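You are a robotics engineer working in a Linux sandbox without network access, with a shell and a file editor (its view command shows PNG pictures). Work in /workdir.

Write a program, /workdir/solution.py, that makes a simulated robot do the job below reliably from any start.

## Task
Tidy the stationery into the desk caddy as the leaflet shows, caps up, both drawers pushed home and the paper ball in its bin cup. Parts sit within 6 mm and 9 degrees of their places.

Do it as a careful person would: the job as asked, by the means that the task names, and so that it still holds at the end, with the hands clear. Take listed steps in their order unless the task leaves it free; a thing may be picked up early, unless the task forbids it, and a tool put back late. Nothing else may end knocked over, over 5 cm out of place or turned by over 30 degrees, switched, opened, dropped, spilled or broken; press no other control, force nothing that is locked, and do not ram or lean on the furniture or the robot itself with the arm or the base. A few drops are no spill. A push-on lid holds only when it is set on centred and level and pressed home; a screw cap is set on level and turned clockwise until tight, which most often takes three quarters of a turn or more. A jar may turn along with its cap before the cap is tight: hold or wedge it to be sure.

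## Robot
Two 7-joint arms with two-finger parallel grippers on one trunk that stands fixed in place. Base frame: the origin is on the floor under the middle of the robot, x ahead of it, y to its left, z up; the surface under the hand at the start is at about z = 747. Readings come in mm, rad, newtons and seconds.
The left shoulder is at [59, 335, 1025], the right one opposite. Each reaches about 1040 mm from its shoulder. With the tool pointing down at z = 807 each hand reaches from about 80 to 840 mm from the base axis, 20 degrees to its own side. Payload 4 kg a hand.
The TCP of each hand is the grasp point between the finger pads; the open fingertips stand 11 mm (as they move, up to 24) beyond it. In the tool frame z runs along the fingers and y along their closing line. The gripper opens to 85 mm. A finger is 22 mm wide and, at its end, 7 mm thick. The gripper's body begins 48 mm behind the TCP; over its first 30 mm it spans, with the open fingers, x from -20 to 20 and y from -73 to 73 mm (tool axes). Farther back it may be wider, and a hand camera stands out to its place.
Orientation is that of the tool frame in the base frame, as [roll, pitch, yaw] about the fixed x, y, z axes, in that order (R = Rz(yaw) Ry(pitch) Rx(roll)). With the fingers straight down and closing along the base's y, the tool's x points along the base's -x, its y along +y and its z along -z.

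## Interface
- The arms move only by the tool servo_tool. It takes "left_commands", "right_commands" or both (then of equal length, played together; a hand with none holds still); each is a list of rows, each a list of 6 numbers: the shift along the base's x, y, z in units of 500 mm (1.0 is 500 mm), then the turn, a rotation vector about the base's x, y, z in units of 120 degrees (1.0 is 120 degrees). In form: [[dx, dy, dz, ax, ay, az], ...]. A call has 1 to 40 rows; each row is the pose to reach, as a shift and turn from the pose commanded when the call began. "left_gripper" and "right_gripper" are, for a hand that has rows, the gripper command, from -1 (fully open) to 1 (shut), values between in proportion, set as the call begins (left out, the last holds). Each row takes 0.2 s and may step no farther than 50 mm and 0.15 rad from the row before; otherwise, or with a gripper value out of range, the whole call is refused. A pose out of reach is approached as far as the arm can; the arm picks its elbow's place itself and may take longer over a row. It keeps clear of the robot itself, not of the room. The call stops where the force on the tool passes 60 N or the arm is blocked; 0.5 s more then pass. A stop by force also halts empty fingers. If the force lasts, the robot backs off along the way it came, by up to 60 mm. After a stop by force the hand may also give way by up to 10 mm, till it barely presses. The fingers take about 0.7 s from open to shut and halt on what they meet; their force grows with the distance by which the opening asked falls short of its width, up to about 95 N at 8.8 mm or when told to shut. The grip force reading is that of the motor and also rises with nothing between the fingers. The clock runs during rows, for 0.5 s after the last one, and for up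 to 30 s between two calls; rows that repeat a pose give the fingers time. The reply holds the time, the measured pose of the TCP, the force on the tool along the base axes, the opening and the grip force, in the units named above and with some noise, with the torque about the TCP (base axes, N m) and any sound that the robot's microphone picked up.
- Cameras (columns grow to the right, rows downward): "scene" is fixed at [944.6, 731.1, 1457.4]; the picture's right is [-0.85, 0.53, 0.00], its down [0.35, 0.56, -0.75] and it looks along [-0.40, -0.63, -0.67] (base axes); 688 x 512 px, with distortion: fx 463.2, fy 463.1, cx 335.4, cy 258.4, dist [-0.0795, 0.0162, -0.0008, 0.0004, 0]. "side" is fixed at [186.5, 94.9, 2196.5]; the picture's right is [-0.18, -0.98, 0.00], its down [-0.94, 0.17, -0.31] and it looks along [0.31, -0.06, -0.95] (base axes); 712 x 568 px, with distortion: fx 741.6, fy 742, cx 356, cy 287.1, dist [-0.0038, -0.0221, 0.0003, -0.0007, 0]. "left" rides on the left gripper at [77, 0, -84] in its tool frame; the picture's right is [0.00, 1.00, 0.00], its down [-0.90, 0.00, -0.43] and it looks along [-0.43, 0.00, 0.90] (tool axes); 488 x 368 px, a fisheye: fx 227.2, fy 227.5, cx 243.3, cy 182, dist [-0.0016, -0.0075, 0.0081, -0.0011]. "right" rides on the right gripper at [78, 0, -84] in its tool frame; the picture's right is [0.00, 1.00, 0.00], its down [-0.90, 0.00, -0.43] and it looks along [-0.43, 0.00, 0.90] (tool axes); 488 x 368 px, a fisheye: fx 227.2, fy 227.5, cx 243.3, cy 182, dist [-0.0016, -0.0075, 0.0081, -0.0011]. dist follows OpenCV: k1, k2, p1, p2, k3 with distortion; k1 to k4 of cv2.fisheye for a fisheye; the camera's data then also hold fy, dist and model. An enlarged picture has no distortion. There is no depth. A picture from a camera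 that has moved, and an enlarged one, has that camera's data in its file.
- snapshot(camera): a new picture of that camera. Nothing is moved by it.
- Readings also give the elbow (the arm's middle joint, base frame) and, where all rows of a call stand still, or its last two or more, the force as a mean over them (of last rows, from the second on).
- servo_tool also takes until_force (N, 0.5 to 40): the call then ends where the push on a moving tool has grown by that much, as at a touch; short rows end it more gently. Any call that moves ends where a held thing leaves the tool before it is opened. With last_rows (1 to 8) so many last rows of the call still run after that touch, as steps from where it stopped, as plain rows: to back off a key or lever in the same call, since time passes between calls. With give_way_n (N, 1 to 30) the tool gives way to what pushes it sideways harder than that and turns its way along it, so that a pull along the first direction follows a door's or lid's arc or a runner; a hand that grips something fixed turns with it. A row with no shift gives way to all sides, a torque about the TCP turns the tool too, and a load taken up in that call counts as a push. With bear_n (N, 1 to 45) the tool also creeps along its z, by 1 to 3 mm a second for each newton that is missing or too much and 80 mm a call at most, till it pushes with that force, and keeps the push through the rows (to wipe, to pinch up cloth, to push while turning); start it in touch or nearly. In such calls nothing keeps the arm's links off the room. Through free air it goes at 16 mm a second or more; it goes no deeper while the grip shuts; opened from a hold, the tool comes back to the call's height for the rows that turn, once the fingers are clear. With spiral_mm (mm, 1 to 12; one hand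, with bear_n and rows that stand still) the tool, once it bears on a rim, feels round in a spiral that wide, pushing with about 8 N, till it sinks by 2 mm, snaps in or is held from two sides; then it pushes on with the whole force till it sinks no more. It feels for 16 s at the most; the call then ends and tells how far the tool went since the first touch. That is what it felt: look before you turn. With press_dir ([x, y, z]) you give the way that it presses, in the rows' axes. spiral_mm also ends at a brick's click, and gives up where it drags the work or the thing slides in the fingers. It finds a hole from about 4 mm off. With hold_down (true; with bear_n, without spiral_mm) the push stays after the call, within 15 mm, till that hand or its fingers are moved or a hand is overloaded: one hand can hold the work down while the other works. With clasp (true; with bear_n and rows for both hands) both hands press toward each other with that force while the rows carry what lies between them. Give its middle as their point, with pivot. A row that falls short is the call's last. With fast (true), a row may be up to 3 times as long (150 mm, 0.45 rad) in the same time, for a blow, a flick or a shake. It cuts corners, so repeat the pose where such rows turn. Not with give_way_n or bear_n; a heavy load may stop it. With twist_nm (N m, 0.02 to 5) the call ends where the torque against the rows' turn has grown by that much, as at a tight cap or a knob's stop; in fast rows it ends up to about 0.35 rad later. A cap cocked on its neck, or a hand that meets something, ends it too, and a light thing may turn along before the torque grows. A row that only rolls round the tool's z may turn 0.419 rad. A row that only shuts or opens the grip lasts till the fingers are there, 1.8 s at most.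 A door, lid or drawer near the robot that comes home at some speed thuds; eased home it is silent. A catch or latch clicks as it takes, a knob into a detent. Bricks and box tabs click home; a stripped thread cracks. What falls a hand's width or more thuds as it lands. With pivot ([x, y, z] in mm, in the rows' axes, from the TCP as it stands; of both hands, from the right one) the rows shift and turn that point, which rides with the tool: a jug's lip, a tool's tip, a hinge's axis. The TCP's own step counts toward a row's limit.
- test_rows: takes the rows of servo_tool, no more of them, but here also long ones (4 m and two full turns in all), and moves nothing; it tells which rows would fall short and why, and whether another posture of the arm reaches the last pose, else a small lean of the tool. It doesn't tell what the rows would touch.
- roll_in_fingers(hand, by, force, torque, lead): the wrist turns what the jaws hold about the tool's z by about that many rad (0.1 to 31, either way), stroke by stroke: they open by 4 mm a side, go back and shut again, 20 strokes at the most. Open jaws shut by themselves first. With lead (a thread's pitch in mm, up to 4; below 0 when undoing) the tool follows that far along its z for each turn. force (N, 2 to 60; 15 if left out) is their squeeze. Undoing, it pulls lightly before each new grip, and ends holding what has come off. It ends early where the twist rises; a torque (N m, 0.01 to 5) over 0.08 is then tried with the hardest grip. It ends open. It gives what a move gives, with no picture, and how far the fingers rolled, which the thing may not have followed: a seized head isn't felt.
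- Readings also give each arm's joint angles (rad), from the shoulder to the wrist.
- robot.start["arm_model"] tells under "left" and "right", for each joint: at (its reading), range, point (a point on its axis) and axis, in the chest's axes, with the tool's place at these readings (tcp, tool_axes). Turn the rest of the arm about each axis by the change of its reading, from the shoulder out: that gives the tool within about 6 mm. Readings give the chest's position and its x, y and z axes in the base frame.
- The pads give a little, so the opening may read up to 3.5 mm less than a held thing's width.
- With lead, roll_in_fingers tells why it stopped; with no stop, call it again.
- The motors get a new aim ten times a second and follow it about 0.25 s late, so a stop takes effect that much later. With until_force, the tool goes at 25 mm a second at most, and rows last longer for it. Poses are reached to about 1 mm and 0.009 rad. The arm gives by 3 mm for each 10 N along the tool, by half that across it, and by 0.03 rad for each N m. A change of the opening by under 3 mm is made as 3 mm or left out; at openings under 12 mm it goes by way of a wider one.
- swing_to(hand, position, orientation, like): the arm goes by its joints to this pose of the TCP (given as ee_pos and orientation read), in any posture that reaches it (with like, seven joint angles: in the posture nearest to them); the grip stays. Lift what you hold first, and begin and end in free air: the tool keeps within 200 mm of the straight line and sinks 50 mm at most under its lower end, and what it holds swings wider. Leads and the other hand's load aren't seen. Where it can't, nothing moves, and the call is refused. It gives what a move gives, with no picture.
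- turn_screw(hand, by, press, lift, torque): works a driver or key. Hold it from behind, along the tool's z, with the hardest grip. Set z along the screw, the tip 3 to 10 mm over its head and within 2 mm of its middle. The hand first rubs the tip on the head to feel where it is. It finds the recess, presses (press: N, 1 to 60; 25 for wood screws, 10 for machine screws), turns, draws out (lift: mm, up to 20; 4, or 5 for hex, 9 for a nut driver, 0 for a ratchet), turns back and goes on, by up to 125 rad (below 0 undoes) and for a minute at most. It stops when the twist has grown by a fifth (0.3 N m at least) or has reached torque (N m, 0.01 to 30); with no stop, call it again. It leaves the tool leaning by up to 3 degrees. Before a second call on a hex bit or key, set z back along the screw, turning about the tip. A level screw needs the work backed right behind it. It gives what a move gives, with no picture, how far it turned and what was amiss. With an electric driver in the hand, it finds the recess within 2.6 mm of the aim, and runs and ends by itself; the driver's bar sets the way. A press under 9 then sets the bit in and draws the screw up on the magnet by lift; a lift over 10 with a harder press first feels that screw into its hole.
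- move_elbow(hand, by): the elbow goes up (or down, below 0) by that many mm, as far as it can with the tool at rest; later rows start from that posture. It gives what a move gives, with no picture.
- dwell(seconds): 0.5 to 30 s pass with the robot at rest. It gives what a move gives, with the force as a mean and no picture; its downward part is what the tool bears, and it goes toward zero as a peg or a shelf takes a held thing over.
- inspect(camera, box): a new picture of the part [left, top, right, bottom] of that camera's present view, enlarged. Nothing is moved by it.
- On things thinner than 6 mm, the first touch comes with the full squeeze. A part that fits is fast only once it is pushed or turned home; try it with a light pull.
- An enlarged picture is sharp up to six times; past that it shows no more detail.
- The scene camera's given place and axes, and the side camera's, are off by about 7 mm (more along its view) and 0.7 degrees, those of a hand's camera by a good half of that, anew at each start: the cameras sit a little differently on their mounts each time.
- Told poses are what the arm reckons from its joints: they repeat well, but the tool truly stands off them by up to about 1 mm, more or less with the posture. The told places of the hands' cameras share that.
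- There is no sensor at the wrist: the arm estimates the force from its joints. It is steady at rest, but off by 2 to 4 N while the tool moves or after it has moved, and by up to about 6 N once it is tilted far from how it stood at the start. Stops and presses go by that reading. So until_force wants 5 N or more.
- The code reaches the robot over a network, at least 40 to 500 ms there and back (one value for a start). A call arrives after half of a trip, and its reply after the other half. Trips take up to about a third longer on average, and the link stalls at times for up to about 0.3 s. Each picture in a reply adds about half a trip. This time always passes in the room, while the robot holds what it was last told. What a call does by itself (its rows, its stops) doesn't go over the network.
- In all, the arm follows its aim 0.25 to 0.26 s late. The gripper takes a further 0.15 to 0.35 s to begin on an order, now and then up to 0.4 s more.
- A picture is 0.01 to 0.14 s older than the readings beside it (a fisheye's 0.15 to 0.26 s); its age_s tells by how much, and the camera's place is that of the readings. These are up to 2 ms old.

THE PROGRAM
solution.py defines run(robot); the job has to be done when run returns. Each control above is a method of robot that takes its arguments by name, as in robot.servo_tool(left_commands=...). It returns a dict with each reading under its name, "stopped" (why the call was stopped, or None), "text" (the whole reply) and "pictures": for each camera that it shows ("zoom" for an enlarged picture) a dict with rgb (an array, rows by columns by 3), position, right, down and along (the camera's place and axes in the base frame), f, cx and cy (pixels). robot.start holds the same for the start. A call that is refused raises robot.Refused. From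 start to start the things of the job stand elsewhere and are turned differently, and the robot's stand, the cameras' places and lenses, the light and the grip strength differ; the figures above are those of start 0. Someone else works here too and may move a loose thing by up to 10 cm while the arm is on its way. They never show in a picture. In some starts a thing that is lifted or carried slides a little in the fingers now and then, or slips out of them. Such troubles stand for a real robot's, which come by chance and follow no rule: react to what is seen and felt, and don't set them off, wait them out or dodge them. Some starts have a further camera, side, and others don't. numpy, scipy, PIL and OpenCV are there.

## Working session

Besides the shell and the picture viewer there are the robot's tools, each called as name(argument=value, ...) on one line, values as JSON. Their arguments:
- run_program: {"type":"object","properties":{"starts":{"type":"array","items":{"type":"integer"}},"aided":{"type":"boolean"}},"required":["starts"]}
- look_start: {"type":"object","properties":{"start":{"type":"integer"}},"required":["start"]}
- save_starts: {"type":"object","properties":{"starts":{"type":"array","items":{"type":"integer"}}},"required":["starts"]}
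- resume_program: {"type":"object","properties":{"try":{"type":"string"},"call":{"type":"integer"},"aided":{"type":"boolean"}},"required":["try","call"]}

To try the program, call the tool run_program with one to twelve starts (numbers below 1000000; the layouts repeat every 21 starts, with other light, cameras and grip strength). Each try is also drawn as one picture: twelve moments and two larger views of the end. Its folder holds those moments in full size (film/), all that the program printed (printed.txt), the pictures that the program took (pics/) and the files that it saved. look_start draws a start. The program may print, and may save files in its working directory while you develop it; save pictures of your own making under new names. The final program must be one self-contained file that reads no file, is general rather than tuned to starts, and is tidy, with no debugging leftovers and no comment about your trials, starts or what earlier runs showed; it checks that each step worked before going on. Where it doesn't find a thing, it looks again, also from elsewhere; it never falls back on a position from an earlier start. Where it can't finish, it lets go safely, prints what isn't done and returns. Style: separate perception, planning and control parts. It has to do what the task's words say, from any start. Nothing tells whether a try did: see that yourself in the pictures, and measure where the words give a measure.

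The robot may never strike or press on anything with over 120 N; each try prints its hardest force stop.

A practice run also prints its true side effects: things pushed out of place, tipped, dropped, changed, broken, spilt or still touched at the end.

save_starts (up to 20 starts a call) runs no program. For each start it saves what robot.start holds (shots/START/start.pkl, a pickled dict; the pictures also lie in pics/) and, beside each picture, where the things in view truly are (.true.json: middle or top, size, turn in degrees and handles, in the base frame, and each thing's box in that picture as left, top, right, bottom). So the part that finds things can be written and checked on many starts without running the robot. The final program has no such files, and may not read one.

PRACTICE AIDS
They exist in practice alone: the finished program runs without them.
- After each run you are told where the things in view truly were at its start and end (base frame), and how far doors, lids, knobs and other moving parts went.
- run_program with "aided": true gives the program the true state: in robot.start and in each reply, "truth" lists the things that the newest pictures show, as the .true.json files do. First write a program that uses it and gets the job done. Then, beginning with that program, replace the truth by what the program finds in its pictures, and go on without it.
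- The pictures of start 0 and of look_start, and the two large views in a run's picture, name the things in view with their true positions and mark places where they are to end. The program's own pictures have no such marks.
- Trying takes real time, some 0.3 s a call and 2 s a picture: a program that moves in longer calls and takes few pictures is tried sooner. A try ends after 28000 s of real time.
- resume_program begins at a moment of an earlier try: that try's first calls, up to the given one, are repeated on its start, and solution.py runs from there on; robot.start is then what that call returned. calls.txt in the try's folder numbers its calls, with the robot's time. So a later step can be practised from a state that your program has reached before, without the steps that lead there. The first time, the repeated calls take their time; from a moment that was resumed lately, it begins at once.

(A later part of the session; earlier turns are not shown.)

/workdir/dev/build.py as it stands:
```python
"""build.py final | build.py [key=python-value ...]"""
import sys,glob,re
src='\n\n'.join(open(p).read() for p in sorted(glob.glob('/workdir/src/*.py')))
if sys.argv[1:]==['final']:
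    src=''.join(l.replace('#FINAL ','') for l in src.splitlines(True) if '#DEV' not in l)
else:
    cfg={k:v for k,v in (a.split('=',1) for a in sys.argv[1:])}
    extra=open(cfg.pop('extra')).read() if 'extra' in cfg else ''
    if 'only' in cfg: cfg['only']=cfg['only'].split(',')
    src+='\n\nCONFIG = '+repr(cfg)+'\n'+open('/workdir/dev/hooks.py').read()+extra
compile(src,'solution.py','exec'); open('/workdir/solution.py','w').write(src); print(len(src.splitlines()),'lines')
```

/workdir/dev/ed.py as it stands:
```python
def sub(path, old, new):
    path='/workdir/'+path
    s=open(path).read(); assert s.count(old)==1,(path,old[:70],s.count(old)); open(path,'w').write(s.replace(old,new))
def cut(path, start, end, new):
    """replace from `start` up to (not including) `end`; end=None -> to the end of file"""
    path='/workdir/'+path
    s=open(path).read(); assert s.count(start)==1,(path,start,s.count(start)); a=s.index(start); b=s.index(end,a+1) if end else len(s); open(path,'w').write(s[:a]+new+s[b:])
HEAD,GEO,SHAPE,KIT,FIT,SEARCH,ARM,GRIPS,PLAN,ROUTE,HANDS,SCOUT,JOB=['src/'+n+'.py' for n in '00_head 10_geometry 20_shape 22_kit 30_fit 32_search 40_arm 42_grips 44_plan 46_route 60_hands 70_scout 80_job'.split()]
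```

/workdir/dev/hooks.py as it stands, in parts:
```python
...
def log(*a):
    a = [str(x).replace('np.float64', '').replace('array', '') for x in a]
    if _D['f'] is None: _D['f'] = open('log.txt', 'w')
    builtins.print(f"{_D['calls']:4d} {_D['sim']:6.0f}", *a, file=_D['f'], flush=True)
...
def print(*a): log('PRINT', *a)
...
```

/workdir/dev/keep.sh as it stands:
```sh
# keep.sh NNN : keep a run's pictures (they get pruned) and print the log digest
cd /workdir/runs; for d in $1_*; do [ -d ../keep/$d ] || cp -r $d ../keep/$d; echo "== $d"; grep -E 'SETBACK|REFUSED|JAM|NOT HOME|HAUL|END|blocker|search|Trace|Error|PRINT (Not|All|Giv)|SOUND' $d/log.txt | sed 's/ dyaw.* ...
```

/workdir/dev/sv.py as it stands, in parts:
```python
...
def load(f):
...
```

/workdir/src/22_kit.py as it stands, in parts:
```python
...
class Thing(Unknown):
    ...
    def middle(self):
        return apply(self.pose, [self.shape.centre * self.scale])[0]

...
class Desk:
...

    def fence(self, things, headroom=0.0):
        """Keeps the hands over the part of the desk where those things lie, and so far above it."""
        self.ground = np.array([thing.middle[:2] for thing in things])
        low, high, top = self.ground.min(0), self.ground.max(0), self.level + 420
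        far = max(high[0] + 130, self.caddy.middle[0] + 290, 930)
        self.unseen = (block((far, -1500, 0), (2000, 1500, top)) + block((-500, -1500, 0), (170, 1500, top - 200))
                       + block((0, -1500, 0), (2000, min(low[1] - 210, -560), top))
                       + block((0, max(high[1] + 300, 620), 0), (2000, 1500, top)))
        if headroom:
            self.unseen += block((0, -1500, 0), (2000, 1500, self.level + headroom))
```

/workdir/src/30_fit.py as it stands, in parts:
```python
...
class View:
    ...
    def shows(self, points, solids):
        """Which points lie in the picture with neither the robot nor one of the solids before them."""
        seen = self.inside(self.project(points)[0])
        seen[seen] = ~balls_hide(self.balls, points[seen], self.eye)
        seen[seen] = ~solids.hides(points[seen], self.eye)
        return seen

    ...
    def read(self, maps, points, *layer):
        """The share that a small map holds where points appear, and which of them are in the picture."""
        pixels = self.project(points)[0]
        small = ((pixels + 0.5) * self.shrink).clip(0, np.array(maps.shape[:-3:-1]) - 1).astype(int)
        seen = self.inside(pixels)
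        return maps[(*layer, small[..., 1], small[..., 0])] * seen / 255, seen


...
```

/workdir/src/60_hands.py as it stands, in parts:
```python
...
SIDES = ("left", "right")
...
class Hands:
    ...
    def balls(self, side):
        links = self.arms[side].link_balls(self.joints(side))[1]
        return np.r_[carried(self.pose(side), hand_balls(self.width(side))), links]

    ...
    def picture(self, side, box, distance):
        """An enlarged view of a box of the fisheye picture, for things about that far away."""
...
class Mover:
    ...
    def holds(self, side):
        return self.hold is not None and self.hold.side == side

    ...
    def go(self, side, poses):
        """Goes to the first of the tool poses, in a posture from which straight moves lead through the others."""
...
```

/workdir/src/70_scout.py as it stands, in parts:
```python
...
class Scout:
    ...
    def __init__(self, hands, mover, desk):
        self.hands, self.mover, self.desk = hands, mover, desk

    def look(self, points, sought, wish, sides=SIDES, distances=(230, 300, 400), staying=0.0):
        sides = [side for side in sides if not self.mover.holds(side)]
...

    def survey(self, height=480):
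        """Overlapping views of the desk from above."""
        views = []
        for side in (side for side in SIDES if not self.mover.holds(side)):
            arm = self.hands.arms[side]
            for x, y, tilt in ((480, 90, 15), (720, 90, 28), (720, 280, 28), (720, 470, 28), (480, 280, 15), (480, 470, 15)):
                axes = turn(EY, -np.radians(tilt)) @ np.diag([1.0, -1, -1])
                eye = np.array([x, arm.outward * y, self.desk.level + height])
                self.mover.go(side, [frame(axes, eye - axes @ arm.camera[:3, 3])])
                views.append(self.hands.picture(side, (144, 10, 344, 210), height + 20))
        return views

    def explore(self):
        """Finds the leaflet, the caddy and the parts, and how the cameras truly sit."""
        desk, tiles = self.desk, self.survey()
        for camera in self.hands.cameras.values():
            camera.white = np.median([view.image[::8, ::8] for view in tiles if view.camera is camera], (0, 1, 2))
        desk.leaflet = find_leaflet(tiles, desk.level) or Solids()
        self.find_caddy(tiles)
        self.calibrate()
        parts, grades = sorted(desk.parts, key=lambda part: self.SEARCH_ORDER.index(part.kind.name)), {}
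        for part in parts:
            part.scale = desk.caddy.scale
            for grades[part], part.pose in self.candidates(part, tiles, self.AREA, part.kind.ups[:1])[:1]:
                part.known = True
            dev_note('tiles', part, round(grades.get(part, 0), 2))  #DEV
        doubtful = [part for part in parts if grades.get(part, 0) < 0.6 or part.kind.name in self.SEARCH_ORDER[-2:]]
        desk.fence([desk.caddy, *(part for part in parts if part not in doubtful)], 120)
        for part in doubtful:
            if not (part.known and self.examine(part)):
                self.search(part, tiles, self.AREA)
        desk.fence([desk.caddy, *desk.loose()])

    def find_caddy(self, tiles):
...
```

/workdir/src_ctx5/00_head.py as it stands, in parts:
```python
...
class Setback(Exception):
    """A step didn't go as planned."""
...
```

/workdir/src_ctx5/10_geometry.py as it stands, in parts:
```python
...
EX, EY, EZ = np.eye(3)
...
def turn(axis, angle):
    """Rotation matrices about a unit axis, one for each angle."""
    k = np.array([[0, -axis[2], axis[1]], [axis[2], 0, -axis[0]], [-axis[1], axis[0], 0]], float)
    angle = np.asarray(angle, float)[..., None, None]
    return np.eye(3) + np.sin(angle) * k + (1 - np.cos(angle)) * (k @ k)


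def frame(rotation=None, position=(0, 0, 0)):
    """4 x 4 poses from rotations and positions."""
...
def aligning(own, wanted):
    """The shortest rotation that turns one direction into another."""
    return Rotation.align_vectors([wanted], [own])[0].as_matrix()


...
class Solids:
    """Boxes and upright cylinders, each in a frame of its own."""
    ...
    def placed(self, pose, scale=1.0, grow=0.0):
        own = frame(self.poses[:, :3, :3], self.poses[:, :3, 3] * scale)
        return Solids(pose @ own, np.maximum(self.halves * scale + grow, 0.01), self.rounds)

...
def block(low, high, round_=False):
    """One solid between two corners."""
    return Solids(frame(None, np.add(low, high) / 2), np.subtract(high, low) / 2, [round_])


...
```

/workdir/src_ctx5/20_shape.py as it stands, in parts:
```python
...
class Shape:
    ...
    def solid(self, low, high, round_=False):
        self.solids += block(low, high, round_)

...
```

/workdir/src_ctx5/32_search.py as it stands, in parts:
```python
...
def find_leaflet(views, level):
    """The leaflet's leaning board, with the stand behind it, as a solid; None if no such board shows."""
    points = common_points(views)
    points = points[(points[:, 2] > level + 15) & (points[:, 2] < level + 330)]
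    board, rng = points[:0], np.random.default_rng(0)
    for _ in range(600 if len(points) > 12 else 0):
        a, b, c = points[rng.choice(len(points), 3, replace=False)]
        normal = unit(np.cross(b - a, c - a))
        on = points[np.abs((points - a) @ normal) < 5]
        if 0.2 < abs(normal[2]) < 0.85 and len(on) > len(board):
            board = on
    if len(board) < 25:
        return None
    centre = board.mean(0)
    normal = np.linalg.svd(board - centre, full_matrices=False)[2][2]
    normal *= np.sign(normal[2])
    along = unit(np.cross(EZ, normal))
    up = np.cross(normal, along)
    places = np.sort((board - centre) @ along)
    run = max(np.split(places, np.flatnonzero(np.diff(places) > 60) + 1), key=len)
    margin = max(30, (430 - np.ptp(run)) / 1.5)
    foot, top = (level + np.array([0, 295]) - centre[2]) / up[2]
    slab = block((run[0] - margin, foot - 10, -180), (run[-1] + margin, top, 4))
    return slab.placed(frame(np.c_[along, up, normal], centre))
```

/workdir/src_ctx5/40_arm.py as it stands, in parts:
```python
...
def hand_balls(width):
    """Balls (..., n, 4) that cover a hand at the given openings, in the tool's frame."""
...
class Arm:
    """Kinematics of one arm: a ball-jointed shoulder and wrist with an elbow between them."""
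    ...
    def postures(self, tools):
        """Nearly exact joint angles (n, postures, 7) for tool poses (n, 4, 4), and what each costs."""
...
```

View /workdir/my/a.png

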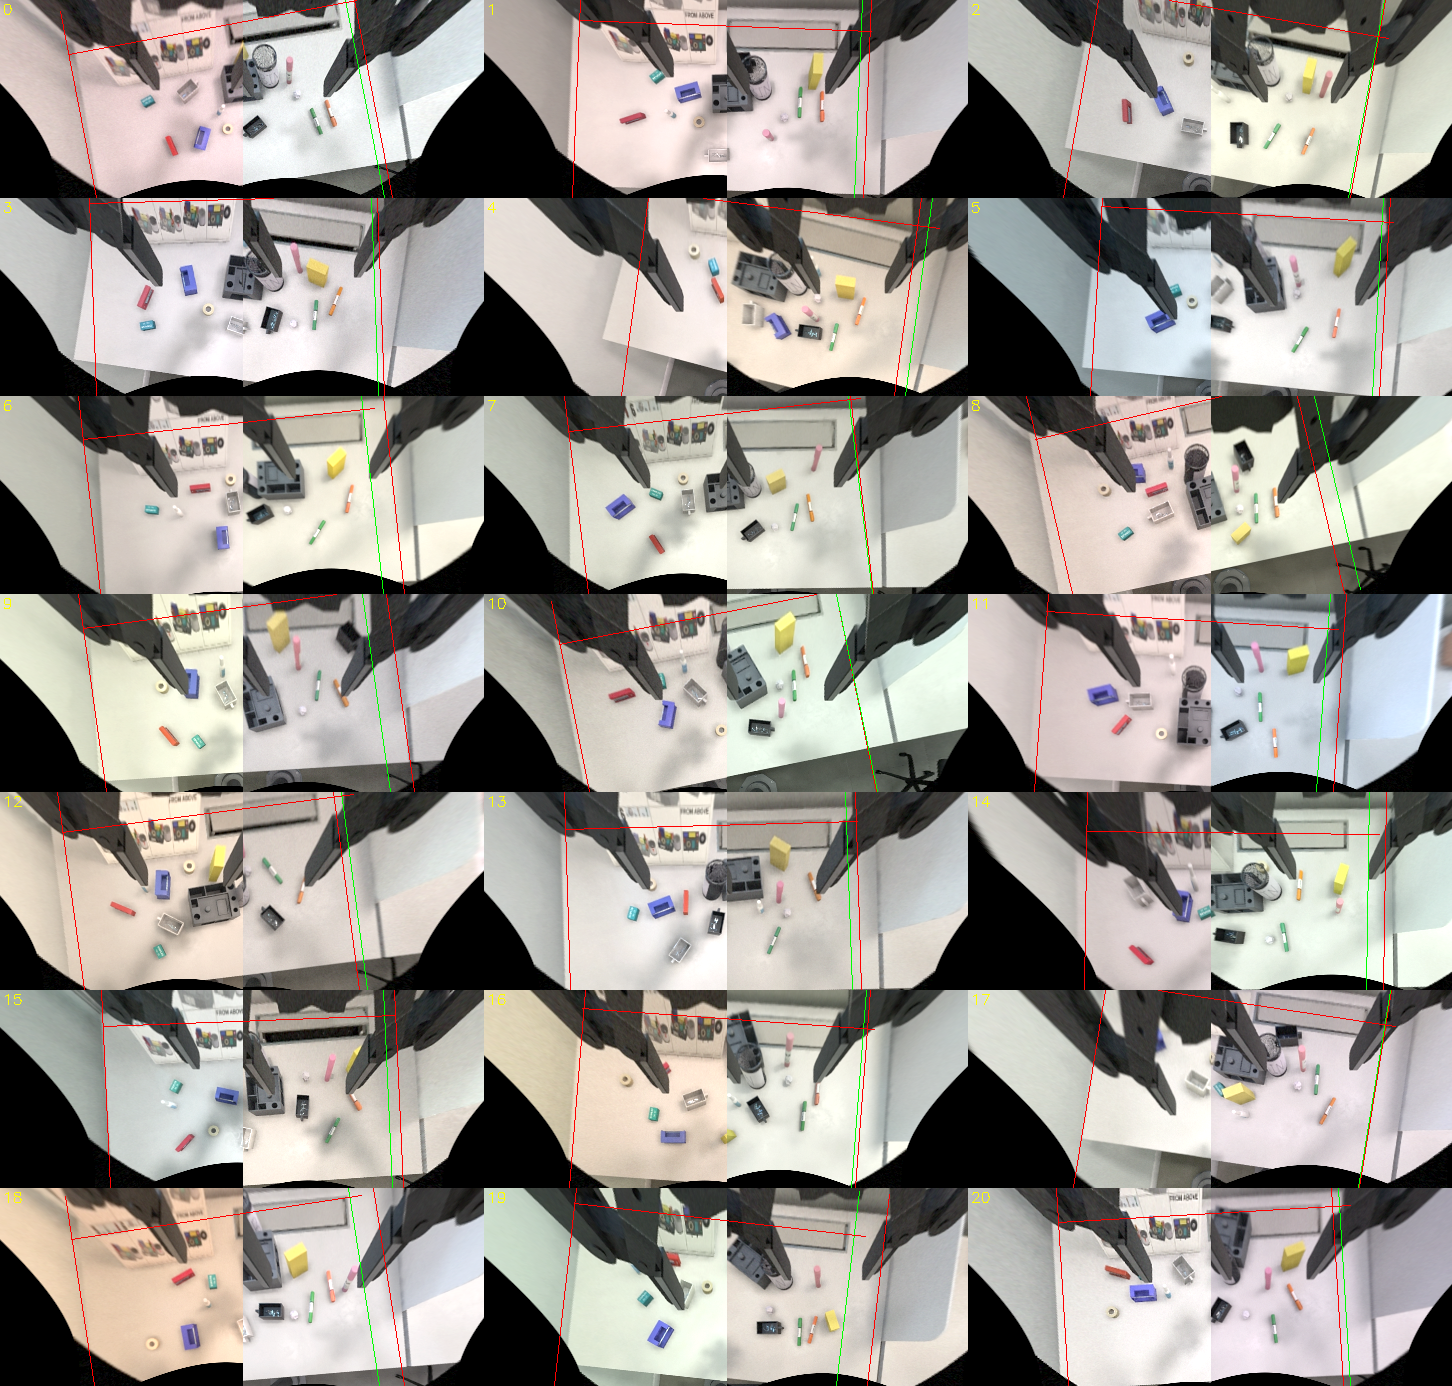

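```bash
cd /workdir && cat dev/ed.py && python3 - <<'E'
exec(open('/workdir/dev/ed.py').read())
s=open(KIT).read()
a=s.index("    def fence(self")
s=s[:a]+'''    def fence(self, things, headroom=0.0):
        """Keeps the arms to the part of the desk round the leaflet and those things, and so far above it.

        A wall stands past the desk's left end, and low screens at its far side and its right end.
        """
        middles, board = np.array([thing.middle for thing in things]), self.leaflet.poses[0]
        rightward, top = board[:3, 0], self.level + 420
        places = (middles - board[:3, 3]) @ rightward
        ends = (block((-2000, -2000, 0), (min(places.min() - 130, -430), 2000, 3000))
                + block((max(places.max() + 200, 850), -2000, 0), (2000, 2000, top)))
        far = max(middles[:, 0].max() + 130, self.caddy.middle[0] + 290, 930)
        self.ground = middles[:, :2]
        self.unseen = (block((far, -1500, 0), (2000, 1500, top)) + block((-500, -1500, 0), (170, 1500, top - 200))
                       + ends.placed(frame(aligning(EX, rightward), board[:3, 3] * (1, 1, 0))))
        if headroom:
            self.unseen += block((0, -1500, 0), (2000, 1500, self.level + headroom))
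'''
open(KIT,'w').write(s)
cut(SCOUT,"    def survey(self","    def explore(self",'''    def survey(self):
        """Overlapping views of the desk from above, each time from other places."""
        views, (ahead, height) = [], next(self.outlooks)
        for side in (side for side in SIDES if not self.mover.holds(side)):
            arm = self.hands.arms[side]
            for x, y, tilt in ((480, 80, 15), (720, 80, 28), (720, 240, 28), (720, 400, 28), (480, 400, 15), (480, 240, 15)):
                axes = turn(EX, arm.outward * y / 2700) @ turn(EY, ahead / height - np.radians(tilt)) @ np.diag([1.0, -1, -1])
                eye = np.array([x + ahead, arm.outward * y, self.desk.level + height])
                self.mover.go(side, [frame(axes, eye - axes @ arm.camera[:3, 3])])
                views.append(self.hands.picture(side, (144, 10, 344, 210), height + 20))
        return views

''')
sub(SCOUT,"        self.hands, self.mover, self.desk = hands, mover, desk\n","        self.hands, self.mover, self.desk = hands, mover, desk\n        self.outlooks = cycle(((0, 480), (-50, 420), (30, 450)))\n")
sub(SCOUT,"""        desk.leaflet = find_leaflet(tiles, desk.level) or Solids()
        self.find_caddy(tiles)
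""","""        desk.leaflet = find_leaflet(tiles, desk.level)
        self.find_caddy(tiles)
        desk.fence([desk.caddy], 120)
""")
sub(SEARCH,'as a solid; None if no such board shows."""','as a solid."""')
sub(SEARCH,"""    if len(board) < 25:
        return None""","""    if len(board) < 25:
        raise Setback("the leaflet isn't to be seen")""")
E
cat src/00_head.py; grep -n "class Setback" -A8 src/*.py; grep -n "def aligning" -A10 src/10_geometry.py; sed -n 1,130p src/32_search.py
```

```text
def sub(path, old, new):
    path='/workdir/'+path
    s=open(path).read(); assert s.count(old)==1,(path,old[:70],s.count(old)); open(path,'w').write(s.replace(old,new))
def cut(path, start, end, new):
    """replace from `start` up to (not including) `end`; end=None -> to the end of file"""
    path='/workdir/'+path
    s=open(path).read(); assert s.count(start)==1,(path,start,s.count(start)); a=s.index(start); b=s.index(end,a+1) if end else len(s); open(path,'w').write(s[:a]+new+s[b:])
HEAD,GEO,SHAPE,KIT,FIT,SEARCH,ARM,GRIPS,PLAN,ROUTE,HANDS,SCOUT,JOB=['src/'+n+'.py' for n in '00_head 10_geometry 20_shape 22_kit 30_fit 32_search 40_arm 42_grips 44_plan 46_route 60_hands 70_scout 80_job'.split()]
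"""Tidies the stationery into the desk caddy as its leaflet shows."""
import itertools
from contextlib import contextmanager, suppress
from dataclasses import dataclass, field
from functools import cached_property

import cv2
import numpy as np
from scipy import ndimage
from scipy.sparse.csgraph import dijkstra
from scipy.spatial.transform import Rotation


class Setback(Exception):
    """A step didn't go as planned."""


class Refusal(Setback):
    """The robot declined a move, and nothing moved."""
src/00_head.py:14:class Setback(Exception):
src/00_head.py-15-    """A step didn't go as planned."""
src/00_head.py-16-
src/00_head.py-17-
src/00_head.py-18-class Refusal(Setback):
src/00_head.py-19-    """The robot declined a move, and nothing moved."""
62:def aligning(own, wanted):
63-    """The shortest rotation that turns one direction into another."""
64-    return Rotation.align_vectors([wanted], [own])[0].as_matrix()
65-
66-
67-def grid(*ranges):
68-    """All combinations of the given coordinates, as rows."""
69-    return np.stack(np.meshgrid(*ranges, indexing="ij"), -1).reshape(-1, len(ranges)).astype(float)
70-
71-
72-class Solids:
def agreement(thing, poses, shifts, views):
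    """Roughly how well the views agree with the thing at each of the poses moved by each of the shifts."""
    shape, scale = thing.shape, thing.scale
    edges = shape.edges[::len(shape.edges) // 130 + 1]
    sums = np.zeros((4, len(poses), len(shifts)))
    for view in views:
        eyes = apply(inverse(poses), [view.eye - shifts.mean(0)]) / scale
        points, weight = outline(edges, eyes)
        order = np.argsort(-weight, 1)[:, :np.count_nonzero(weight, 1).max()]
        points, weight = np.take_along_axis(points, order[..., None], 1), np.take_along_axis(weight, order, 1)
        world = apply(poses, points * scale)
        middle = world + shifts.mean(0)
        ahead = edges[order, 3:6] @ np.swapaxes(poses[:, :3, :3], 1, 2)
        tangent = view.project(middle + ahead)[0] - view.project(middle)[0]
        direction = np.rint(np.arctan2(tangent[..., 0], -tangent[..., 1]) * 8 / np.pi).astype(int) % 8
        near, seen = view.read(view.edges, world[:, None] + shifts[:, None], direction[:, None])
        sums[:2] += np.sum(near * weight[:, None], -1), np.sum(seen * weight[:, None], -1) + 0.1 * weight.sum(1)[:, None]
        for colour in set(shape.colours):
            patches = shape.patches[shape.colours == colour]
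            patches = patches[::len(patches) // 40 + 1]
            facing = np.sum(patches[:, 3:] * unit(eyes - patches[:, :3]), -1)[:, None] > 0.25
            like, seen = view.read(view.likeness(colour), apply(poses, patches[:, :3] * scale)[:, None] + shifts[:, None])
            sums[2:] += np.sum(like * facing, -1), np.sum(seen * facing, -1)
    return sums[0] / (sums[1] + 1) * sums[2] / (sums[3] + 1)


def promising(thing, spots, views, others):
    """Which of the spots have the thing's colour and some edges about them in the views that show them."""
    names, counts = np.unique(thing.shape.colours, return_counts=True)
    votes, voters = np.zeros((2, len(spots)))
    across = int(np.ptp(thing.shape.solids.bounds(), axis=0).min() * 0.5) + 12
    for view in views:
        like = cv2.blur(cv2.dilate(view.likeness(names[counts.argmax()]), np.ones((9, 9))), (across, across))
        busy = cv2.blur(view.slopes[0], (across + 16, across + 16))
        sign, seen = view.read(np.uint8(255) * ((like > 50) & (busy > 0.05)), spots)
        seen[seen] = view.shows(spots[seen], others)
        votes += sign * seen
        voters += seen
    return votes > 0.6 * voters


def sightings(thing, views, others, low, high, level, ups):
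    """The likeliest poses, best first, for the thing resting on a level top between two corners."""
    step = 4.0 + thing.radius / 50
    scored = []
    for up in ups:
        upright = abs(up[2]) > 0.9
        count = 1 if upright and thing.kind.turns == ROUND else int(np.clip(1.2 * thing.radius, 36, 90))
        poses = thing.resting(up, np.arange(count) * 2 * np.pi / count)
        height = thing.shape.solids.placed(poses[0], thing.scale).bounds()[1][2]
        lift = EZ * min(0.6 * height, 50)
        spots = grid(np.arange(low[0], high[0], step), np.arange(low[1], high[1], step), [level])
        spots = spots[promising(thing, spots + lift, views, others)]
        keys = spots[:, :2] // (12 * step)
        for key in np.unique(keys, axis=0):
            shifts = spots[np.all(keys == key, 1)]
            scores = agreement(thing, poses, shifts, best_views(shifts.mean(0) + lift, views, others))
            scored += peaks(scores, poses, shifts)
    return distinct(thing, best_first(scored))


def best_first(scored):
    return sorted(scored, key=lambda entry: -entry[0])


def peaks(scores, poses, shifts):
    """Score and pose for the best shift of each pose, and for the best pose at each of the better shifts."""
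    pairs = {*enumerate(scores.argmax(1)), *((scores[:, j].argmax(), j) for j in np.argsort(-scores.max(0))[:30])}
    return [(scores[i, j], shifted(poses[i], shifts[j])) for i, j in sorted(pairs)]


def slips(thing, tool, views):
    """The likeliest poses, best first, for a held thing that has slid or turned between the pads."""
    spins = frame(turn(EY, np.radians(np.arange(-90, 91, 5))))
    poses = tool @ spins @ inverse(tool) @ thing.pose
    shifts = grid(np.arange(-28, 29, 4), [0], np.arange(-28, 29, 4)) @ tool[:3, :3].T
    return distinct(thing, best_first(peaks(agreement(thing, poses, shifts, views), poses, shifts)), (6, 8), 4)


def shoves(thing, views):
    """The likeliest poses, best first, for a resting thing that has shifted or turned a little."""
    poses = frame(turn(EZ, np.radians(np.arange(-20, 21, 5))), thing.middle) @ shifted(thing.pose, -thing.middle)
    shifts = grid(np.arange(-24, 25, 3), np.arange(-24, 25, 3), [0])
    return distinct(thing, best_first(peaks(agreement(thing, poses, shifts, views), poses, shifts)), (6, 8), 3)


def best_views(point, views, others, count=3):
    """The views that show a point nearest to their middle."""
    showing = [view for view in views if view.shows(point[None], others)[0]]
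    return sorted(showing, key=lambda view: np.abs(view.project(point)[0] - view.size / 2).max())[:count]


def likeness_gap(thing, first, second):
    """How far two poses of a thing are apart (mm, degrees), turns that look alike aside."""
    middle = [thing.shape.centre * thing.scale]
    distance = np.linalg.norm(apply(first, middle) - apply(second, middle))
    if thing.kind.turns == ROUND:
        return distance, np.degrees(np.arccos(np.clip(first[:3, 2] @ second[:3, 2], -1, 1)))
    return distance, min(gap(first @ twin, second)[1] for twin in thing.kind.twins)


def distinct(thing, ranked, apart=(14, 25), count=6):
    """The best of the scored poses that differ from one another by so many mm or degrees."""
    kept = []
    for score, pose in ranked[:400]:
        if score < 0.5 * ranked[0][0] or len(kept) == count:
            break
        if all(np.any(np.greater(likeness_gap(thing, pose, other), apart)) for other in kept):
            kept.append(pose)
    return kept


def common_points(views):
    """Points in the room that two neighbouring views both show."""
    sift, points = cv2.SIFT_create(1500, contrastThreshold=0.02), []
    marks = [sift.detectAndCompute(view.image.mean(-1).astype(np.uint8), None) for view in views]
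    for (a, (spots_a, codes_a)), (b, (spots_b, codes_b)) in itertools.combinations(zip(views, marks), 2):
        base = b.eye - a.eye
        if not 60 < np.linalg.norm(base) < 260 or min(len(spots_a), len(spots_b)) < 8:
            continue
        pairs = [m for m, n in cv2.BFMatcher().knnMatch(codes_a, codes_b, 2) if m.distance < 0.8 * n.distance]
        first = a.rays(np.reshape([spots_a[m.queryIdx].pt for m in pairs], (-1, 2)))
        second = b.rays(np.reshape([spots_b[m.trainIdx].pt for m in pairs], (-1, 2)))
        across = np.cross(first, second)
        reach = np.sum(np.cross(base, second) * across, 1) / (np.sum(across ** 2, 1) + 1e-9)
        met = (np.abs(unit(across) @ base) < 6) & (reach > 120) & (reach < 900)
        points += list((a.eye + reach[:, None] * first)[met])
    return np.reshape(points, (-1, 3))
```

```bash
cd /workdir && sed -i 's/self.outlooks = cycle(/self.outlooks = itertools.cycle(/' src/70_scout.py
cat > /tmp/t1.py <<'E'
exec(open('/workdir/dev/lib.py').read())
st=pickle.load(open('/workdir/shots/4/start.pkl','rb'))
for side in('left','right'):
  arm=Arm(side,st)
  for ahead,height in ((0, 480), (-50, 420), (30, 450)):
    o=[]
    for x, y, tilt in ((480, 80, 15), (720, 80, 28), (720, 240, 28), (720, 400, 28), (480, 400, 15), (480, 240, 15)):
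        axes = turn(EX, arm.outward * y / 2700) @ turn(EY, ahead / height - np.radians(tilt)) @ np.diag([1.0, -1, -1])
        eye = np.array([x + ahead, arm.outward * y, 760 + height])
        j,c=arm.postures(frame(axes, eye - axes @ arm.camera[:3, 3])[None]); b=arm.balls(j[0,c[0].argmin()],hand_balls(85))
        o.append((round(c.min(),2),round((np.abs(b[:,1])+b[:,3]).max()),round((b[:,2]-b[:,3]).min()-760)))
    print(side,ahead,o)
E
OMP_NUM_THREADS=1 python3 /tmp/t1.py | sed 's/np.float64//g'; OMP_NUM_THREADS=1 python3 dev/t_plan.py 4 2 17 & OMP_NUM_THREADS=1 python3 dev/t_plan.py 14 18 19; wait; python3 dev/build.py
```

```text
left 0 [((0.01), 405, 366), ((0.01), 370, 351), ((0.01), 422, 354), ((0.01), 481, 352), ((0.11), 473, 361), ((0.04), 474, 363)]
left -50 [((0.01), 427, 300), ((0.01), 384, 293), ((0.01), 448, 291), ((0.01), 499, 289), ((0.37), 568, 297), ((0.2), 501, 297)]
left 30 [((0.01), 396, 340), ((0.02), 362, 329), ((0.01), 411, 326), ((0.01), 480, 324), ((0.01), 482, 336), ((0.01), 464, 338)]
right 0 [((0.01), 404, 367), ((0.01), 369, 351), ((0.01), 421, 354), ((0.01), 481, 352), ((0.11), 472, 361), ((0.04), 473, 364)]
right -50 [((0.01), 426, 300), ((0.01), 383, 294), ((0.01), 447, 291), ((0.01), 498, 289), ((0.37), 568, 297), ((0.2), 501, 297)]
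right 30 [((0.01), 395, 341), ((0.02), 362, 329), ((0.01), 410, 327), ((0.01), 478, 325), ((0.01), 482, 336), ((0.01), 463, 338)]
4 awk 4: grey  0.9 r0>r0/w53; push 0.6 [punch 3.4] black 0.9 r0>r0/w18; push 0.6 punch 4.6 r30>r60>r30>r30/w55; stapl 5.4 l0>l90>r30>r30/w20; (9s)
14 awk 37: [black 0.4] grey  0.9 l15>l15/w56; push 0.6 black 0.8 r0>r0/w56; push 0.6 punch 4.3 l15>l75>r15>r15/w57; stapl 4.0 l45>l45>r15>r15/w21; (9s)
18 awk -5: [memo  1.5] grey  1.0 r15>r15/w19; push 0.6 black 1.2 r15>r15/w19; push 0.6 (7s)
2 awk 61: [corre 1.3] grey  0.9 r15>r15/w55; push 0.6 black 0.9 r15>r15/w19; push 0.6 punch 4.7 l15>l75>r30>r30/w56; stapl 4.4 l15>l75>r30>r30/w21; (8s)
19 awk 33: grey  1.2 l15>l15/w54; push 0.5 black 0.9 r15>r15/w18; push 0.5 punch 4.5 l30>l60>r30>r30/w35; stapl 6.5 l0>l90>r45>r45/w21; (6s)
17 awk 43: [stapl 0.7] [memo  1.4] grey  1.0 r15>r15/w55; push 0.6 black 3.2 r30>r30/w19; push 0.6 punch 6.6 l30>l60>r30>r30/w56; memo  4.8 r15>r15>r45>r45/w35; stapl 4.8 l15>l75>r30>r30/w21; (9s)
2793 lines
```

run_program(starts=[73,77,81,82,88,99], aided=true)

```text
start 73: the program ran to its end; ended at 1595 s after 1071 calls; force stops 0; side effects: none; picture: runs/026_start73/film.png
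truly, at the start (base frame, mm): desk caddy middle [730.0, -57.0, 807.0], turned 31.0 degrees; pocket punch middle [547.0, 263.0, 776.0], turned -10.0 degrees; pocket stapler middle [633.0, 459.0, 773.0], turned -72.0 degrees; memo block middle [865.0, -257.0, 795.0], turned -53.0 degrees; paste stick middle [552.0, -245.0, 806.0], turned 98.0 degrees; correction fluid middle [750.0, 190.0, 795.0], turned -24.0 degrees; board marker middle [680.0, -302.0, 768.0], turned -87.0 degrees; board marker middle [787.0, -351.0, 768.0], turned 101.0 degrees; sticky tape middle [483.0, 29.0, 766.0], turned 178.0 degrees; staple box middle [698.0, 293.0, 768.0], turned 100.0 degrees; clip drawer middle [635.0, 136.0, 776.0], turned -44.0 degrees; clip drawer middle [487.0, -163.0, 776.0], turned -6.0 degrees; paper ball middle [678.0, -239.0, 775.0], turned -48.0 degrees
truly, at the end (base frame, mm): desk caddy middle [729.0, -56.0, 807.0], turned 30.0 degrees; pocket punch middle [618.0, -66.0, 815.0], turned -94.0 degrees; pocket stapler middle [622.0, -108.0, 812.0], turned -94.0 degrees; memo block middle [681.0, -30.0, 801.0], turned 30.0 degrees; paste stick middle [731.0, 0.0, 812.0], turned 174.0 degrees; correction fluid middle [648.0, -154.0, 801.0], turned -57.0 degrees; board marker middle [780.0, -79.0, 829.0], turned -66.0 degrees; board marker middle [756.0, -39.0, 829.0], turned -109.0 degrees; sticky tape middle [678.0, -111.0, 811.0], turned 158.0 degrees; staple box middle [729.0, -81.0, 813.0], turned 30.0 degrees; clip drawer middle [681.0, -119.0, 781.0], turned 30.0 degrees; clip drawer middle [734.0, -88.0, 781.0], turned 30.0 degrees; paper ball middle [797.0, -14.0, 778.0], turned -137.0 degrees
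truly, parts that move: end desk cable flap turns from 0 (shut) to 95 (open) degrees: -0 at the start, -0 to -0 on the way, -0 at the end

start 77: the program ran to its end; ended at 1584 s after 1040 calls; force stops 0; side effects: none; picture: runs/026_start77/film.png
truly, at the start (base frame, mm): desk caddy middle [624.0, -186.0, 792.0], turned -87.0 degrees; pocket punch middle [560.0, 107.0, 760.0], turned 170.0 degrees; pocket stapler middle [359.0, 285.0, 757.0], turned -135.0 degrees; memo block middle [673.0, -588.0, 780.0], turned -19.0 degrees; paste stick middle [559.0, -579.0, 791.0], turned -177.0 degrees; correction fluid middle [653.0, 57.0, 779.0], turned 144.0 degrees; board marker middle [437.0, -336.0, 752.0], turned -81.0 degrees; board marker middle [671.0, -406.0, 752.0], turned 84.0 degrees; sticky tape middle [754.0, -239.0, 750.0], turned -11.0 degrees; staple box middle [541.0, 17.0, 752.0], turned 25.0 degrees; clip drawer middle [619.0, 287.0, 760.0], turned -60.0 degrees; clip drawer middle [444.0, -94.0, 760.0], turned 170.0 degrees; paper ball middle [426.0, -274.0, 759.0], turned -67.0 degrees; desk caddy leaflet middle [840.0, 121.0, 880.0], turned -90.0 degrees
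truly, at the end (base frame, mm): desk caddy middle [625.0, -186.0, 792.0], turned -87.0 degrees; pocket punch middle [668.0, -81.0, 800.0], turned 167.0 degrees; pocket stapler middle [628.0, -67.0, 797.0], turned 167.0 degrees; memo block middle [672.0, -155.0, 786.0], turned 93.0 degrees; paste stick middle [674.0, -213.0, 797.0], turned 8.0 degrees; correction fluid middle [574.0, -68.0, 785.0], turned 75.0 degrees; board marker middle [580.0, -222.0, 814.0], turned -75.0 degrees; board marker middle [626.0, -218.0, 814.0], turned -166.0 degrees; sticky tape middle [599.0, -115.0, 796.0], turned 98.0 degrees; staple box middle [603.0, -174.0, 798.0], turned -87.0 degrees; clip drawer middle [591.0, -113.0, 766.0], turned -87.0 degrees; clip drawer middle [594.0, -175.0, 766.0], turned -87.0 degrees; paper ball middle [636.0, -262.0, 762.0], turned 72.0 degrees
truly, parts that move: end desk cable flap turns from 0 (shut) to 95 (open) degrees: -0 at the start, -0 to -0 on the way, -0 at the end

start 81: the program ran to its end; ended at 2615 s after 1526 calls; force stops 0; side effects: none; picture: runs/026_start81/film.png
truly, at the start (base frame, mm): desk caddy middle [771.0, -93.0, 803.0], turned 7.0 degrees; pocket punch middle [428.0, 228.0, 771.0], turned -170.0 degrees; pocket stapler middle [687.0, 261.0, 768.0], turned -60.0 degrees; memo block middle [720.0, -253.0, 790.0], turned 122.0 degrees; paste stick middle [640.0, -457.0, 801.0], turned -133.0 degrees; correction fluid middle [567.0, 153.0, 790.0], turned -74.0 degrees; board marker middle [556.0, -310.0, 762.0], turned -94.0 degrees; board marker middle [646.0, -394.0, 762.0], turned 100.0 degrees; sticky tape middle [396.0, 398.0, 761.0], turned 162.0 degrees; staple box middle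 [668.0, 135.0, 763.0], turned -84.0 degrees; clip drawer middle [454.0, -17.0, 770.0], turned -67.0 degrees; clip drawer middle [531.0, -135.0, 770.0], turned -180.0 degrees; paper ball middle [520.0, -238.0, 769.0], turned -59.0 degrees
truly, at the end (base frame, mm): desk caddy middle [771.0, -93.0, 803.0], turned 7.0 degrees; pocket punch middle [663.0, -59.0, 810.0], turned 7.0 degrees; pocket stapler middle [651.0, -99.0, 807.0], turned 7.0 degrees; memo block middle [736.0, -48.0, 797.0], turned -172.0 degrees; paste stick middle [795.0, -41.0, 808.0], turned -117.0 degrees; correction fluid middle [657.0, -153.0, 796.0], turned -69.0 degrees; board marker middle [809.0, -133.0, 825.0], turned -178.0 degrees; board marker middle [802.0, -89.0, 825.0], turned -87.0 degrees; sticky tape middle [701.0, -124.0, 807.0], turned 81.0 degrees; staple box middle [761.0, -117.0, 809.0], turned 8.0 degrees; clip drawer middle [701.0, -133.0, 777.0], turned 8.0 degrees; clip drawer middle [762.0, -124.0, 777.0], turned 8.0 degrees; paper ball middle [862.0, -40.0, 775.0], turned -170.0 degrees
truly, parts that move: end desk cable flap turns from 0 (shut) to 95 (open) degrees: -0 at the start, -0 to -0 on the way, -0 at the end

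start 82: the program ran to its end; ended at 1460 s after 1033 calls; force stops 0; side effects: none; picture: runs/026_start82/film.png
truly, at the start (base frame, mm): desk caddy middle [720.0, -168.0, 806.0], turned -128.0 degrees; pocket punch middle [433.0, 289.0, 775.0], turned 150.0 degrees; pocket stapler middle [763.0, 258.0, 772.0], turned -98.0 degrees; memo block middle [482.0, -468.0, 794.0], turned 19.0 degrees; paste stick middle [659.0, -410.0, 805.0], turned 52.0 degrees; correction fluid middle [722.0, 399.0, 794.0], turned -2.0 degrees; board marker middle [444.0, -325.0, 767.0], turned -93.0 degrees; board marker middle [453.0, -385.0, 767.0], turned 75.0 degrees; sticky tape middle [646.0, 91.0, 766.0], turned -64.0 degrees; staple box middle [595.0, 364.0, 768.0], turned -131.0 degrees; clip drawer middle [598.0, 191.0, 775.0], turned -113.0 degrees; clip drawer middle [460.0, -202.0, 775.0], turned 1.0 degrees; paper ball middle [541.0, -194.0, 774.0], turned -90.0 degrees
truly, at the end (base frame, mm): desk caddy middle [720.0, -168.0, 806.0], turned -128.0 degrees; pocket punch middle [818.0, -120.0, 813.0], turned 109.0 degrees; pocket stapler middle [798.0, -83.0, 811.0], turned 109.0 degrees; memo block middle [775.0, -175.0, 800.0], turned -128.0 degrees; paste stick middle [739.0, -219.0, 811.0], turned 39.0 degrees; correction fluid middle [758.0, -51.0, 800.0], turned -6.0 degrees; board marker middle [666.0, -164.0, 827.0], turned -147.0 degrees; board marker middle [701.0, -193.0, 827.0], turned -147.0 degrees; sticky tape middle [747.0, -100.0, 810.0], turned -84.0 degrees; staple box middle [711.0, -146.0, 812.0], turned -128.0 degrees; clip drawer middle [742.0, -94.0, 781.0], turned -128.0 degrees; clip drawer middle [705.0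, -141.0, 781.0], turned -128.0 degrees; paper ball middle [691.0, -234.0, 778.0], turned 145.0 degrees
truly, parts that move: end desk cable flap turns from 0 (shut) to 95 (open) degrees: -0 at the start, -0 to -0 on the way, -0 at the end

start 88: the program ran to its end; ended at 1872 s after 1081 calls; force stops 0; side effects: none; picture: runs/026_start88/film.png
truly, at the start (base frame, mm): desk caddy middle [705.0, -232.0, 798.0], turned -105.0 degrees; pocket punch middle [513.0, -242.0, 767.0], turned 30.0 degrees; pocket stapler middle [663.0, 41.0, 764.0], turned -154.0 degrees; memo block middle [662.0, -542.0, 786.0], turned 80.0 degrees; paste stick middle [549.0, -406.0, 796.0], turned -88.0 degrees; correction fluid middle [751.0, -418.0, 785.0], turned -14.0 degrees; board marker middle [467.0, -485.0, 759.0], turned -104.0 degrees; board marker middle [581.0, -606.0, 759.0], turned 72.0 degrees; sticky tape middle [837.0, 145.0, 757.0], turned -1.0 degrees; staple box middle [768.0, 59.0, 759.0], turned 111.0 degrees; clip drawer middle [569.0, -136.0, 767.0], turned 87.0 degrees; clip drawer middle [488.0, -377.0, 767.0], turned 172.0 degrees; paper ball middle [637.0, -416.0, 766.0], turned -78.0 degrees
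truly, at the end (base frame, mm): desk caddy middle [706.0, -232.0, 798.0], turned -105.0 degrees; pocket punch middle [778.0, -151.0, 805.0], turned 90.0 degrees; pocket stapler middle [746.0, -124.0, 802.0], turned 90.0 degrees; memo block middle [758.0, -218.0, 792.0], turned -105.0 degrees; paste stick middle [744.0, -272.0, 802.0], turned 110.0 degrees; correction fluid middle [696.0, -110.0, 791.0], turned 3.0 degrees; board marker middle [655.0, -250.0, 818.0], turned -157.0 degrees; board marker middle [697.0, -262.0, 818.0], turned -154.0 degrees; sticky tape middle [704.0, -160.0, 801.0], turned -59.0 degrees; staple box middle [690.0, -214.0, 803.0], turned 74.0 degrees; clip drawer middle [698.0, -157.0, 772.0], turned -105.0 degrees; clip drawer middle [682.0, -213.0, 772.0], turned -106.0 degrees; paper ball middle [713.0, -341.0, 771.0], turned -69.0 degrees
truly, parts that move: end desk cable flap turns from 0 (shut) to 95 (open) degrees: -0 at the start, -0 to -0 on the way, -0 at the end

start 99: the program ran to its end; ended at 1650 s after 1124 calls; force stops 0; side effects: none; picture: runs/026_start99/film.png
truly, at the start (base frame, mm): desk caddy middle [663.0, -113.0, 806.0], turned 4.0 degrees; pocket punch middle [612.0, 67.0, 776.0], turned 78.0 degrees; pocket stapler middle [406.0, 254.0, 773.0], turned -42.0 degrees; memo block middle [725.0, -500.0, 794.0], turned 37.0 degrees; paste stick middle [698.0, -381.0, 804.0], turned 79.0 degrees; correction fluid middle [572.0, 307.0, 794.0], turned -114.0 degrees; board marker middle [464.0, -404.0, 768.0], turned -117.0 degrees; board marker middle [608.0, -499.0, 768.0], turned 119.0 degrees; sticky tape middle [461.0, 128.0, 766.0], turned -105.0 degrees; staple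 box middle [658.0, 298.0, 768.0], turned -117.0 degrees; clip drawer middle [422.0, -24.0, 776.0], turned -102.0 degrees; clip drawer middle [556.0, -271.0, 776.0], turned -94.0 degrees; paper ball middle [702.0, -286.0, 775.0], turned -90.0 degrees
truly, at the end (base frame, mm): desk caddy middle [571.0, -147.0, 806.0], turned 15.0 degrees; pocket punch middle [468.0, -129.0, 813.0], turned -116.0 degrees; pocket stapler middle [462.0, -168.0, 810.0], turned -117.0 degrees; memo block middle [533.0, -111.0, 800.0], turned 15.0 degrees; paste stick middle [586.0, -97.0, 810.0], turned -50.0 degrees; correction fluid middle [475.0, -216.0, 799.0], turned -147.0 degrees; board marker middle [611.0, -181.0, 826.0], turned -64.0 degrees; board marker middle [600.0, -141.0, 826.0], turned -49.0 degrees; sticky tape middle [511.0, -184.0, 809.0], turned -130.0 degrees; staple box middle [565.0, -170.0, 811.0], turned -165.0 degrees; clip drawer middle [511.0, -193.0, 781.0], turned 16.0 degrees; clip drawer middle [567.0, -178.0, 781.0], turned 16.0 degrees; paper ball middle [652.0, -115.0, 778.0], turned -90.0 degrees
truly, parts that move: end desk cable flap turns from 0 (shut) to 95 (open) degrees: 16.3 at the start, 16.3 to 16.3 on the way, 16.3 at the end
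```

```bash
cd /workdir && sh dev/keep.sh 026
```

```text
== 026_start73
 834   1280 SETBACK paper ball the paper ball slipped out of the fingers | err [-0.72 -0.84 20.5 ]
 839   1286 search  paper ball [((0.66), ([ 660., -254.,  759.]))] 
1071   1595 PRINT All parts are in the caddy.
1071   1595 END 402 MB rt 1406 cpu 125
== 026_start77
 134    251 blocker black drawer | err [ 0.41 -0.11  0.26]
 677   1057 REFUSED it found no way there; nothing moved left [638.2250473457048, -113.70500554792557, 958.4918517671929] [ 0.19  0.75 -0.52  1.56 -0.
1039   1584 PRINT All parts are in the caddy.
1039   1584 END 402 MB rt 1492 cpu 152
== 026_start81
 149    334 blocker memo block | err [-1.    1.73  0.6 ]
 172    394 SETBACK grey drawer the memo block slipped out of the fingers | err [-2.04  0.53  2.02]
 175    396 search  memo block [((0.87), ([ 714., -239.,  754.]))] 
 195    429 blocker memo block | err [-1.47  2.08  1.05]
 488    966 SETBACK tape the tape isn't where it was | err [ 0.13 -2.25  0.33]
 564   1090 search  punch [((0.83), ([430., 227., 756.])), ((0.5), ([448., 230., 755.])), ((0.45), ([415., 225., 755.])), ((0.42), ([429., 230., 755.]
 594   1154 SETBACK punch the punch slipped out of the fingers | err [  38.28 -184.99   39.09]
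 599   1160 search  punch [((0.82), ([427., -19., 754.])), ((0.45), ([437., -26., 753.])), ((0.37), ([430., -15., 755.]))] 
 627   1212 SETBACK punch the punch slipped out of the fingers | err [ 68.22 -92.88  63.18]
 633   1220 search  punch [((0.26), ([372., -77., 755.])), ((0.24), ([385., -89., 754.])), ((0.24), ([376., -68., 754.])), ((0.23), ([387., -85., 753.
 633   1220 search  punch [((0.81), ([386., -98., 806.])), ((0.37), ([388., -96., 806.])), ((0.3), ([ 390., -100.,  783.])), ((0.28), ([369., -95., 78
 664   1286 SETBACK punch the punch slipped out of the fingers | err [64.68 19.58 25.19]
 670   1294 search  punch [((0.2), ([543., -57., 754.])), ((0.17), ([522., -50., 754.])), ((0.16), ([543., -56., 754.])), ((0.15), ([525., -49., 754.]
 670   1294 search  punch [((0.61), ([515., -69., 806.])), ((0.48), ([512., -68., 806.])), ((0.43), ([525., -35., 805.])), ((0.34), ([520., -35., 806.
 831   1554 SETBACK paste stick the paste stick slipped out of the fingers | err [37.79 86.1  -2.97]
 837   1562 search  paste stick [((0.34), ([ 636., -356.,  754.])), ((0.27), ([ 687., -331.,  754.]))] 
 837   1562 search  paste stick [((0.82), ([ 704., -326.,  766.])), ((0.7), ([ 616., -369.,  766.])), ((0.45), ([ 632., -361.,  766.]))] 
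 999   1830 search  stapler [((0.34), ([681., 199., 754.])), ((0.32), ([683., 201., 754.])), ((0.3), ([692., 186., 754.])), ((0.3), ([688., 203., 754.
 999   1830 search  stapler [((0.37), ([687., 203., 783.])), ((0.32), ([687., 202., 783.])), ((0.3), ([679., 199., 765.])), ((0.26), ([680., 215., 783
 999   1830 search  stapler [] 
 999   1830 search  stapler [] 
 999   1830 search  stapler [] 
== 026_start82
1033   1460 PRINT All parts are in the caddy.
1033   1460 END 391 MB rt 1338 cpu 123
== 026_start88
 220    440 blocker punch | err [-0.2  -0.58 -0.41]
 360    700 SETBACK staple box the fingers didn't close on the staple box as they should | err [-0.62  1.23 -0.25]
 374    724 search  staple box [((0.93), ([823.,  20., 750.]))] 
 580   1063 NOT HOME punch [0.5 6.1 1.7] | err [-3.48 -4.57  0.38]
 580   1063 SETBACK punch the punch isn't home | err [-3.48 -4.57  0.38]
1081   1872 PRINT All parts are in the caddy.
1081   1872 END 398 MB rt 1555 cpu 125
== 026_start99
 142    275 blocker black drawer | err [-0.09 -0.02 -0.12]
 205    392 SETBACK grey drawer the caddy isn't where it was | err [-0.24  0.25 -0.18]
 219    414 search  caddy [((0.6), ([ 532., -158.,  759.])), ((0.33), ([ 543., -194.,  761.])), ((0.31), ([ 533., -164.,  760.])), ((0.3), ([ 528., -1
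 834   1291 REFUSED it found no way there; nothing moved left [211.8807999836781, -121.63603755407354, 1079.372239374823] [ 1.82  0.43 -0.    1.69  1.
 836   1294 REFUSED it found no way there; nothing moved left [211.8807999836781, -121.63603755407354, 1079.372239374823] [ 1.82  0.43 -0.    1.69  1.
 836   1294 REFUSED it found no way there; nothing moved left [250.20881601854853, -72.1797611396166, 1060.476202435401] [ 1.83  0.45  0.12  1.78  0.9
 836   1294 REFUSED it found no way there; nothing moved left [277.28390005495817, -54.74277341352436, 1071.2043240684234] [ 1.8   0.43  0.18  1.74  0
 929   1410 JAM  -2.0 
 942   1418 JAM  -2.1 
1120   1650 PRINT All parts are in the caddy.
1120   1650 END 394 MB rt 1486 cpu 128
```

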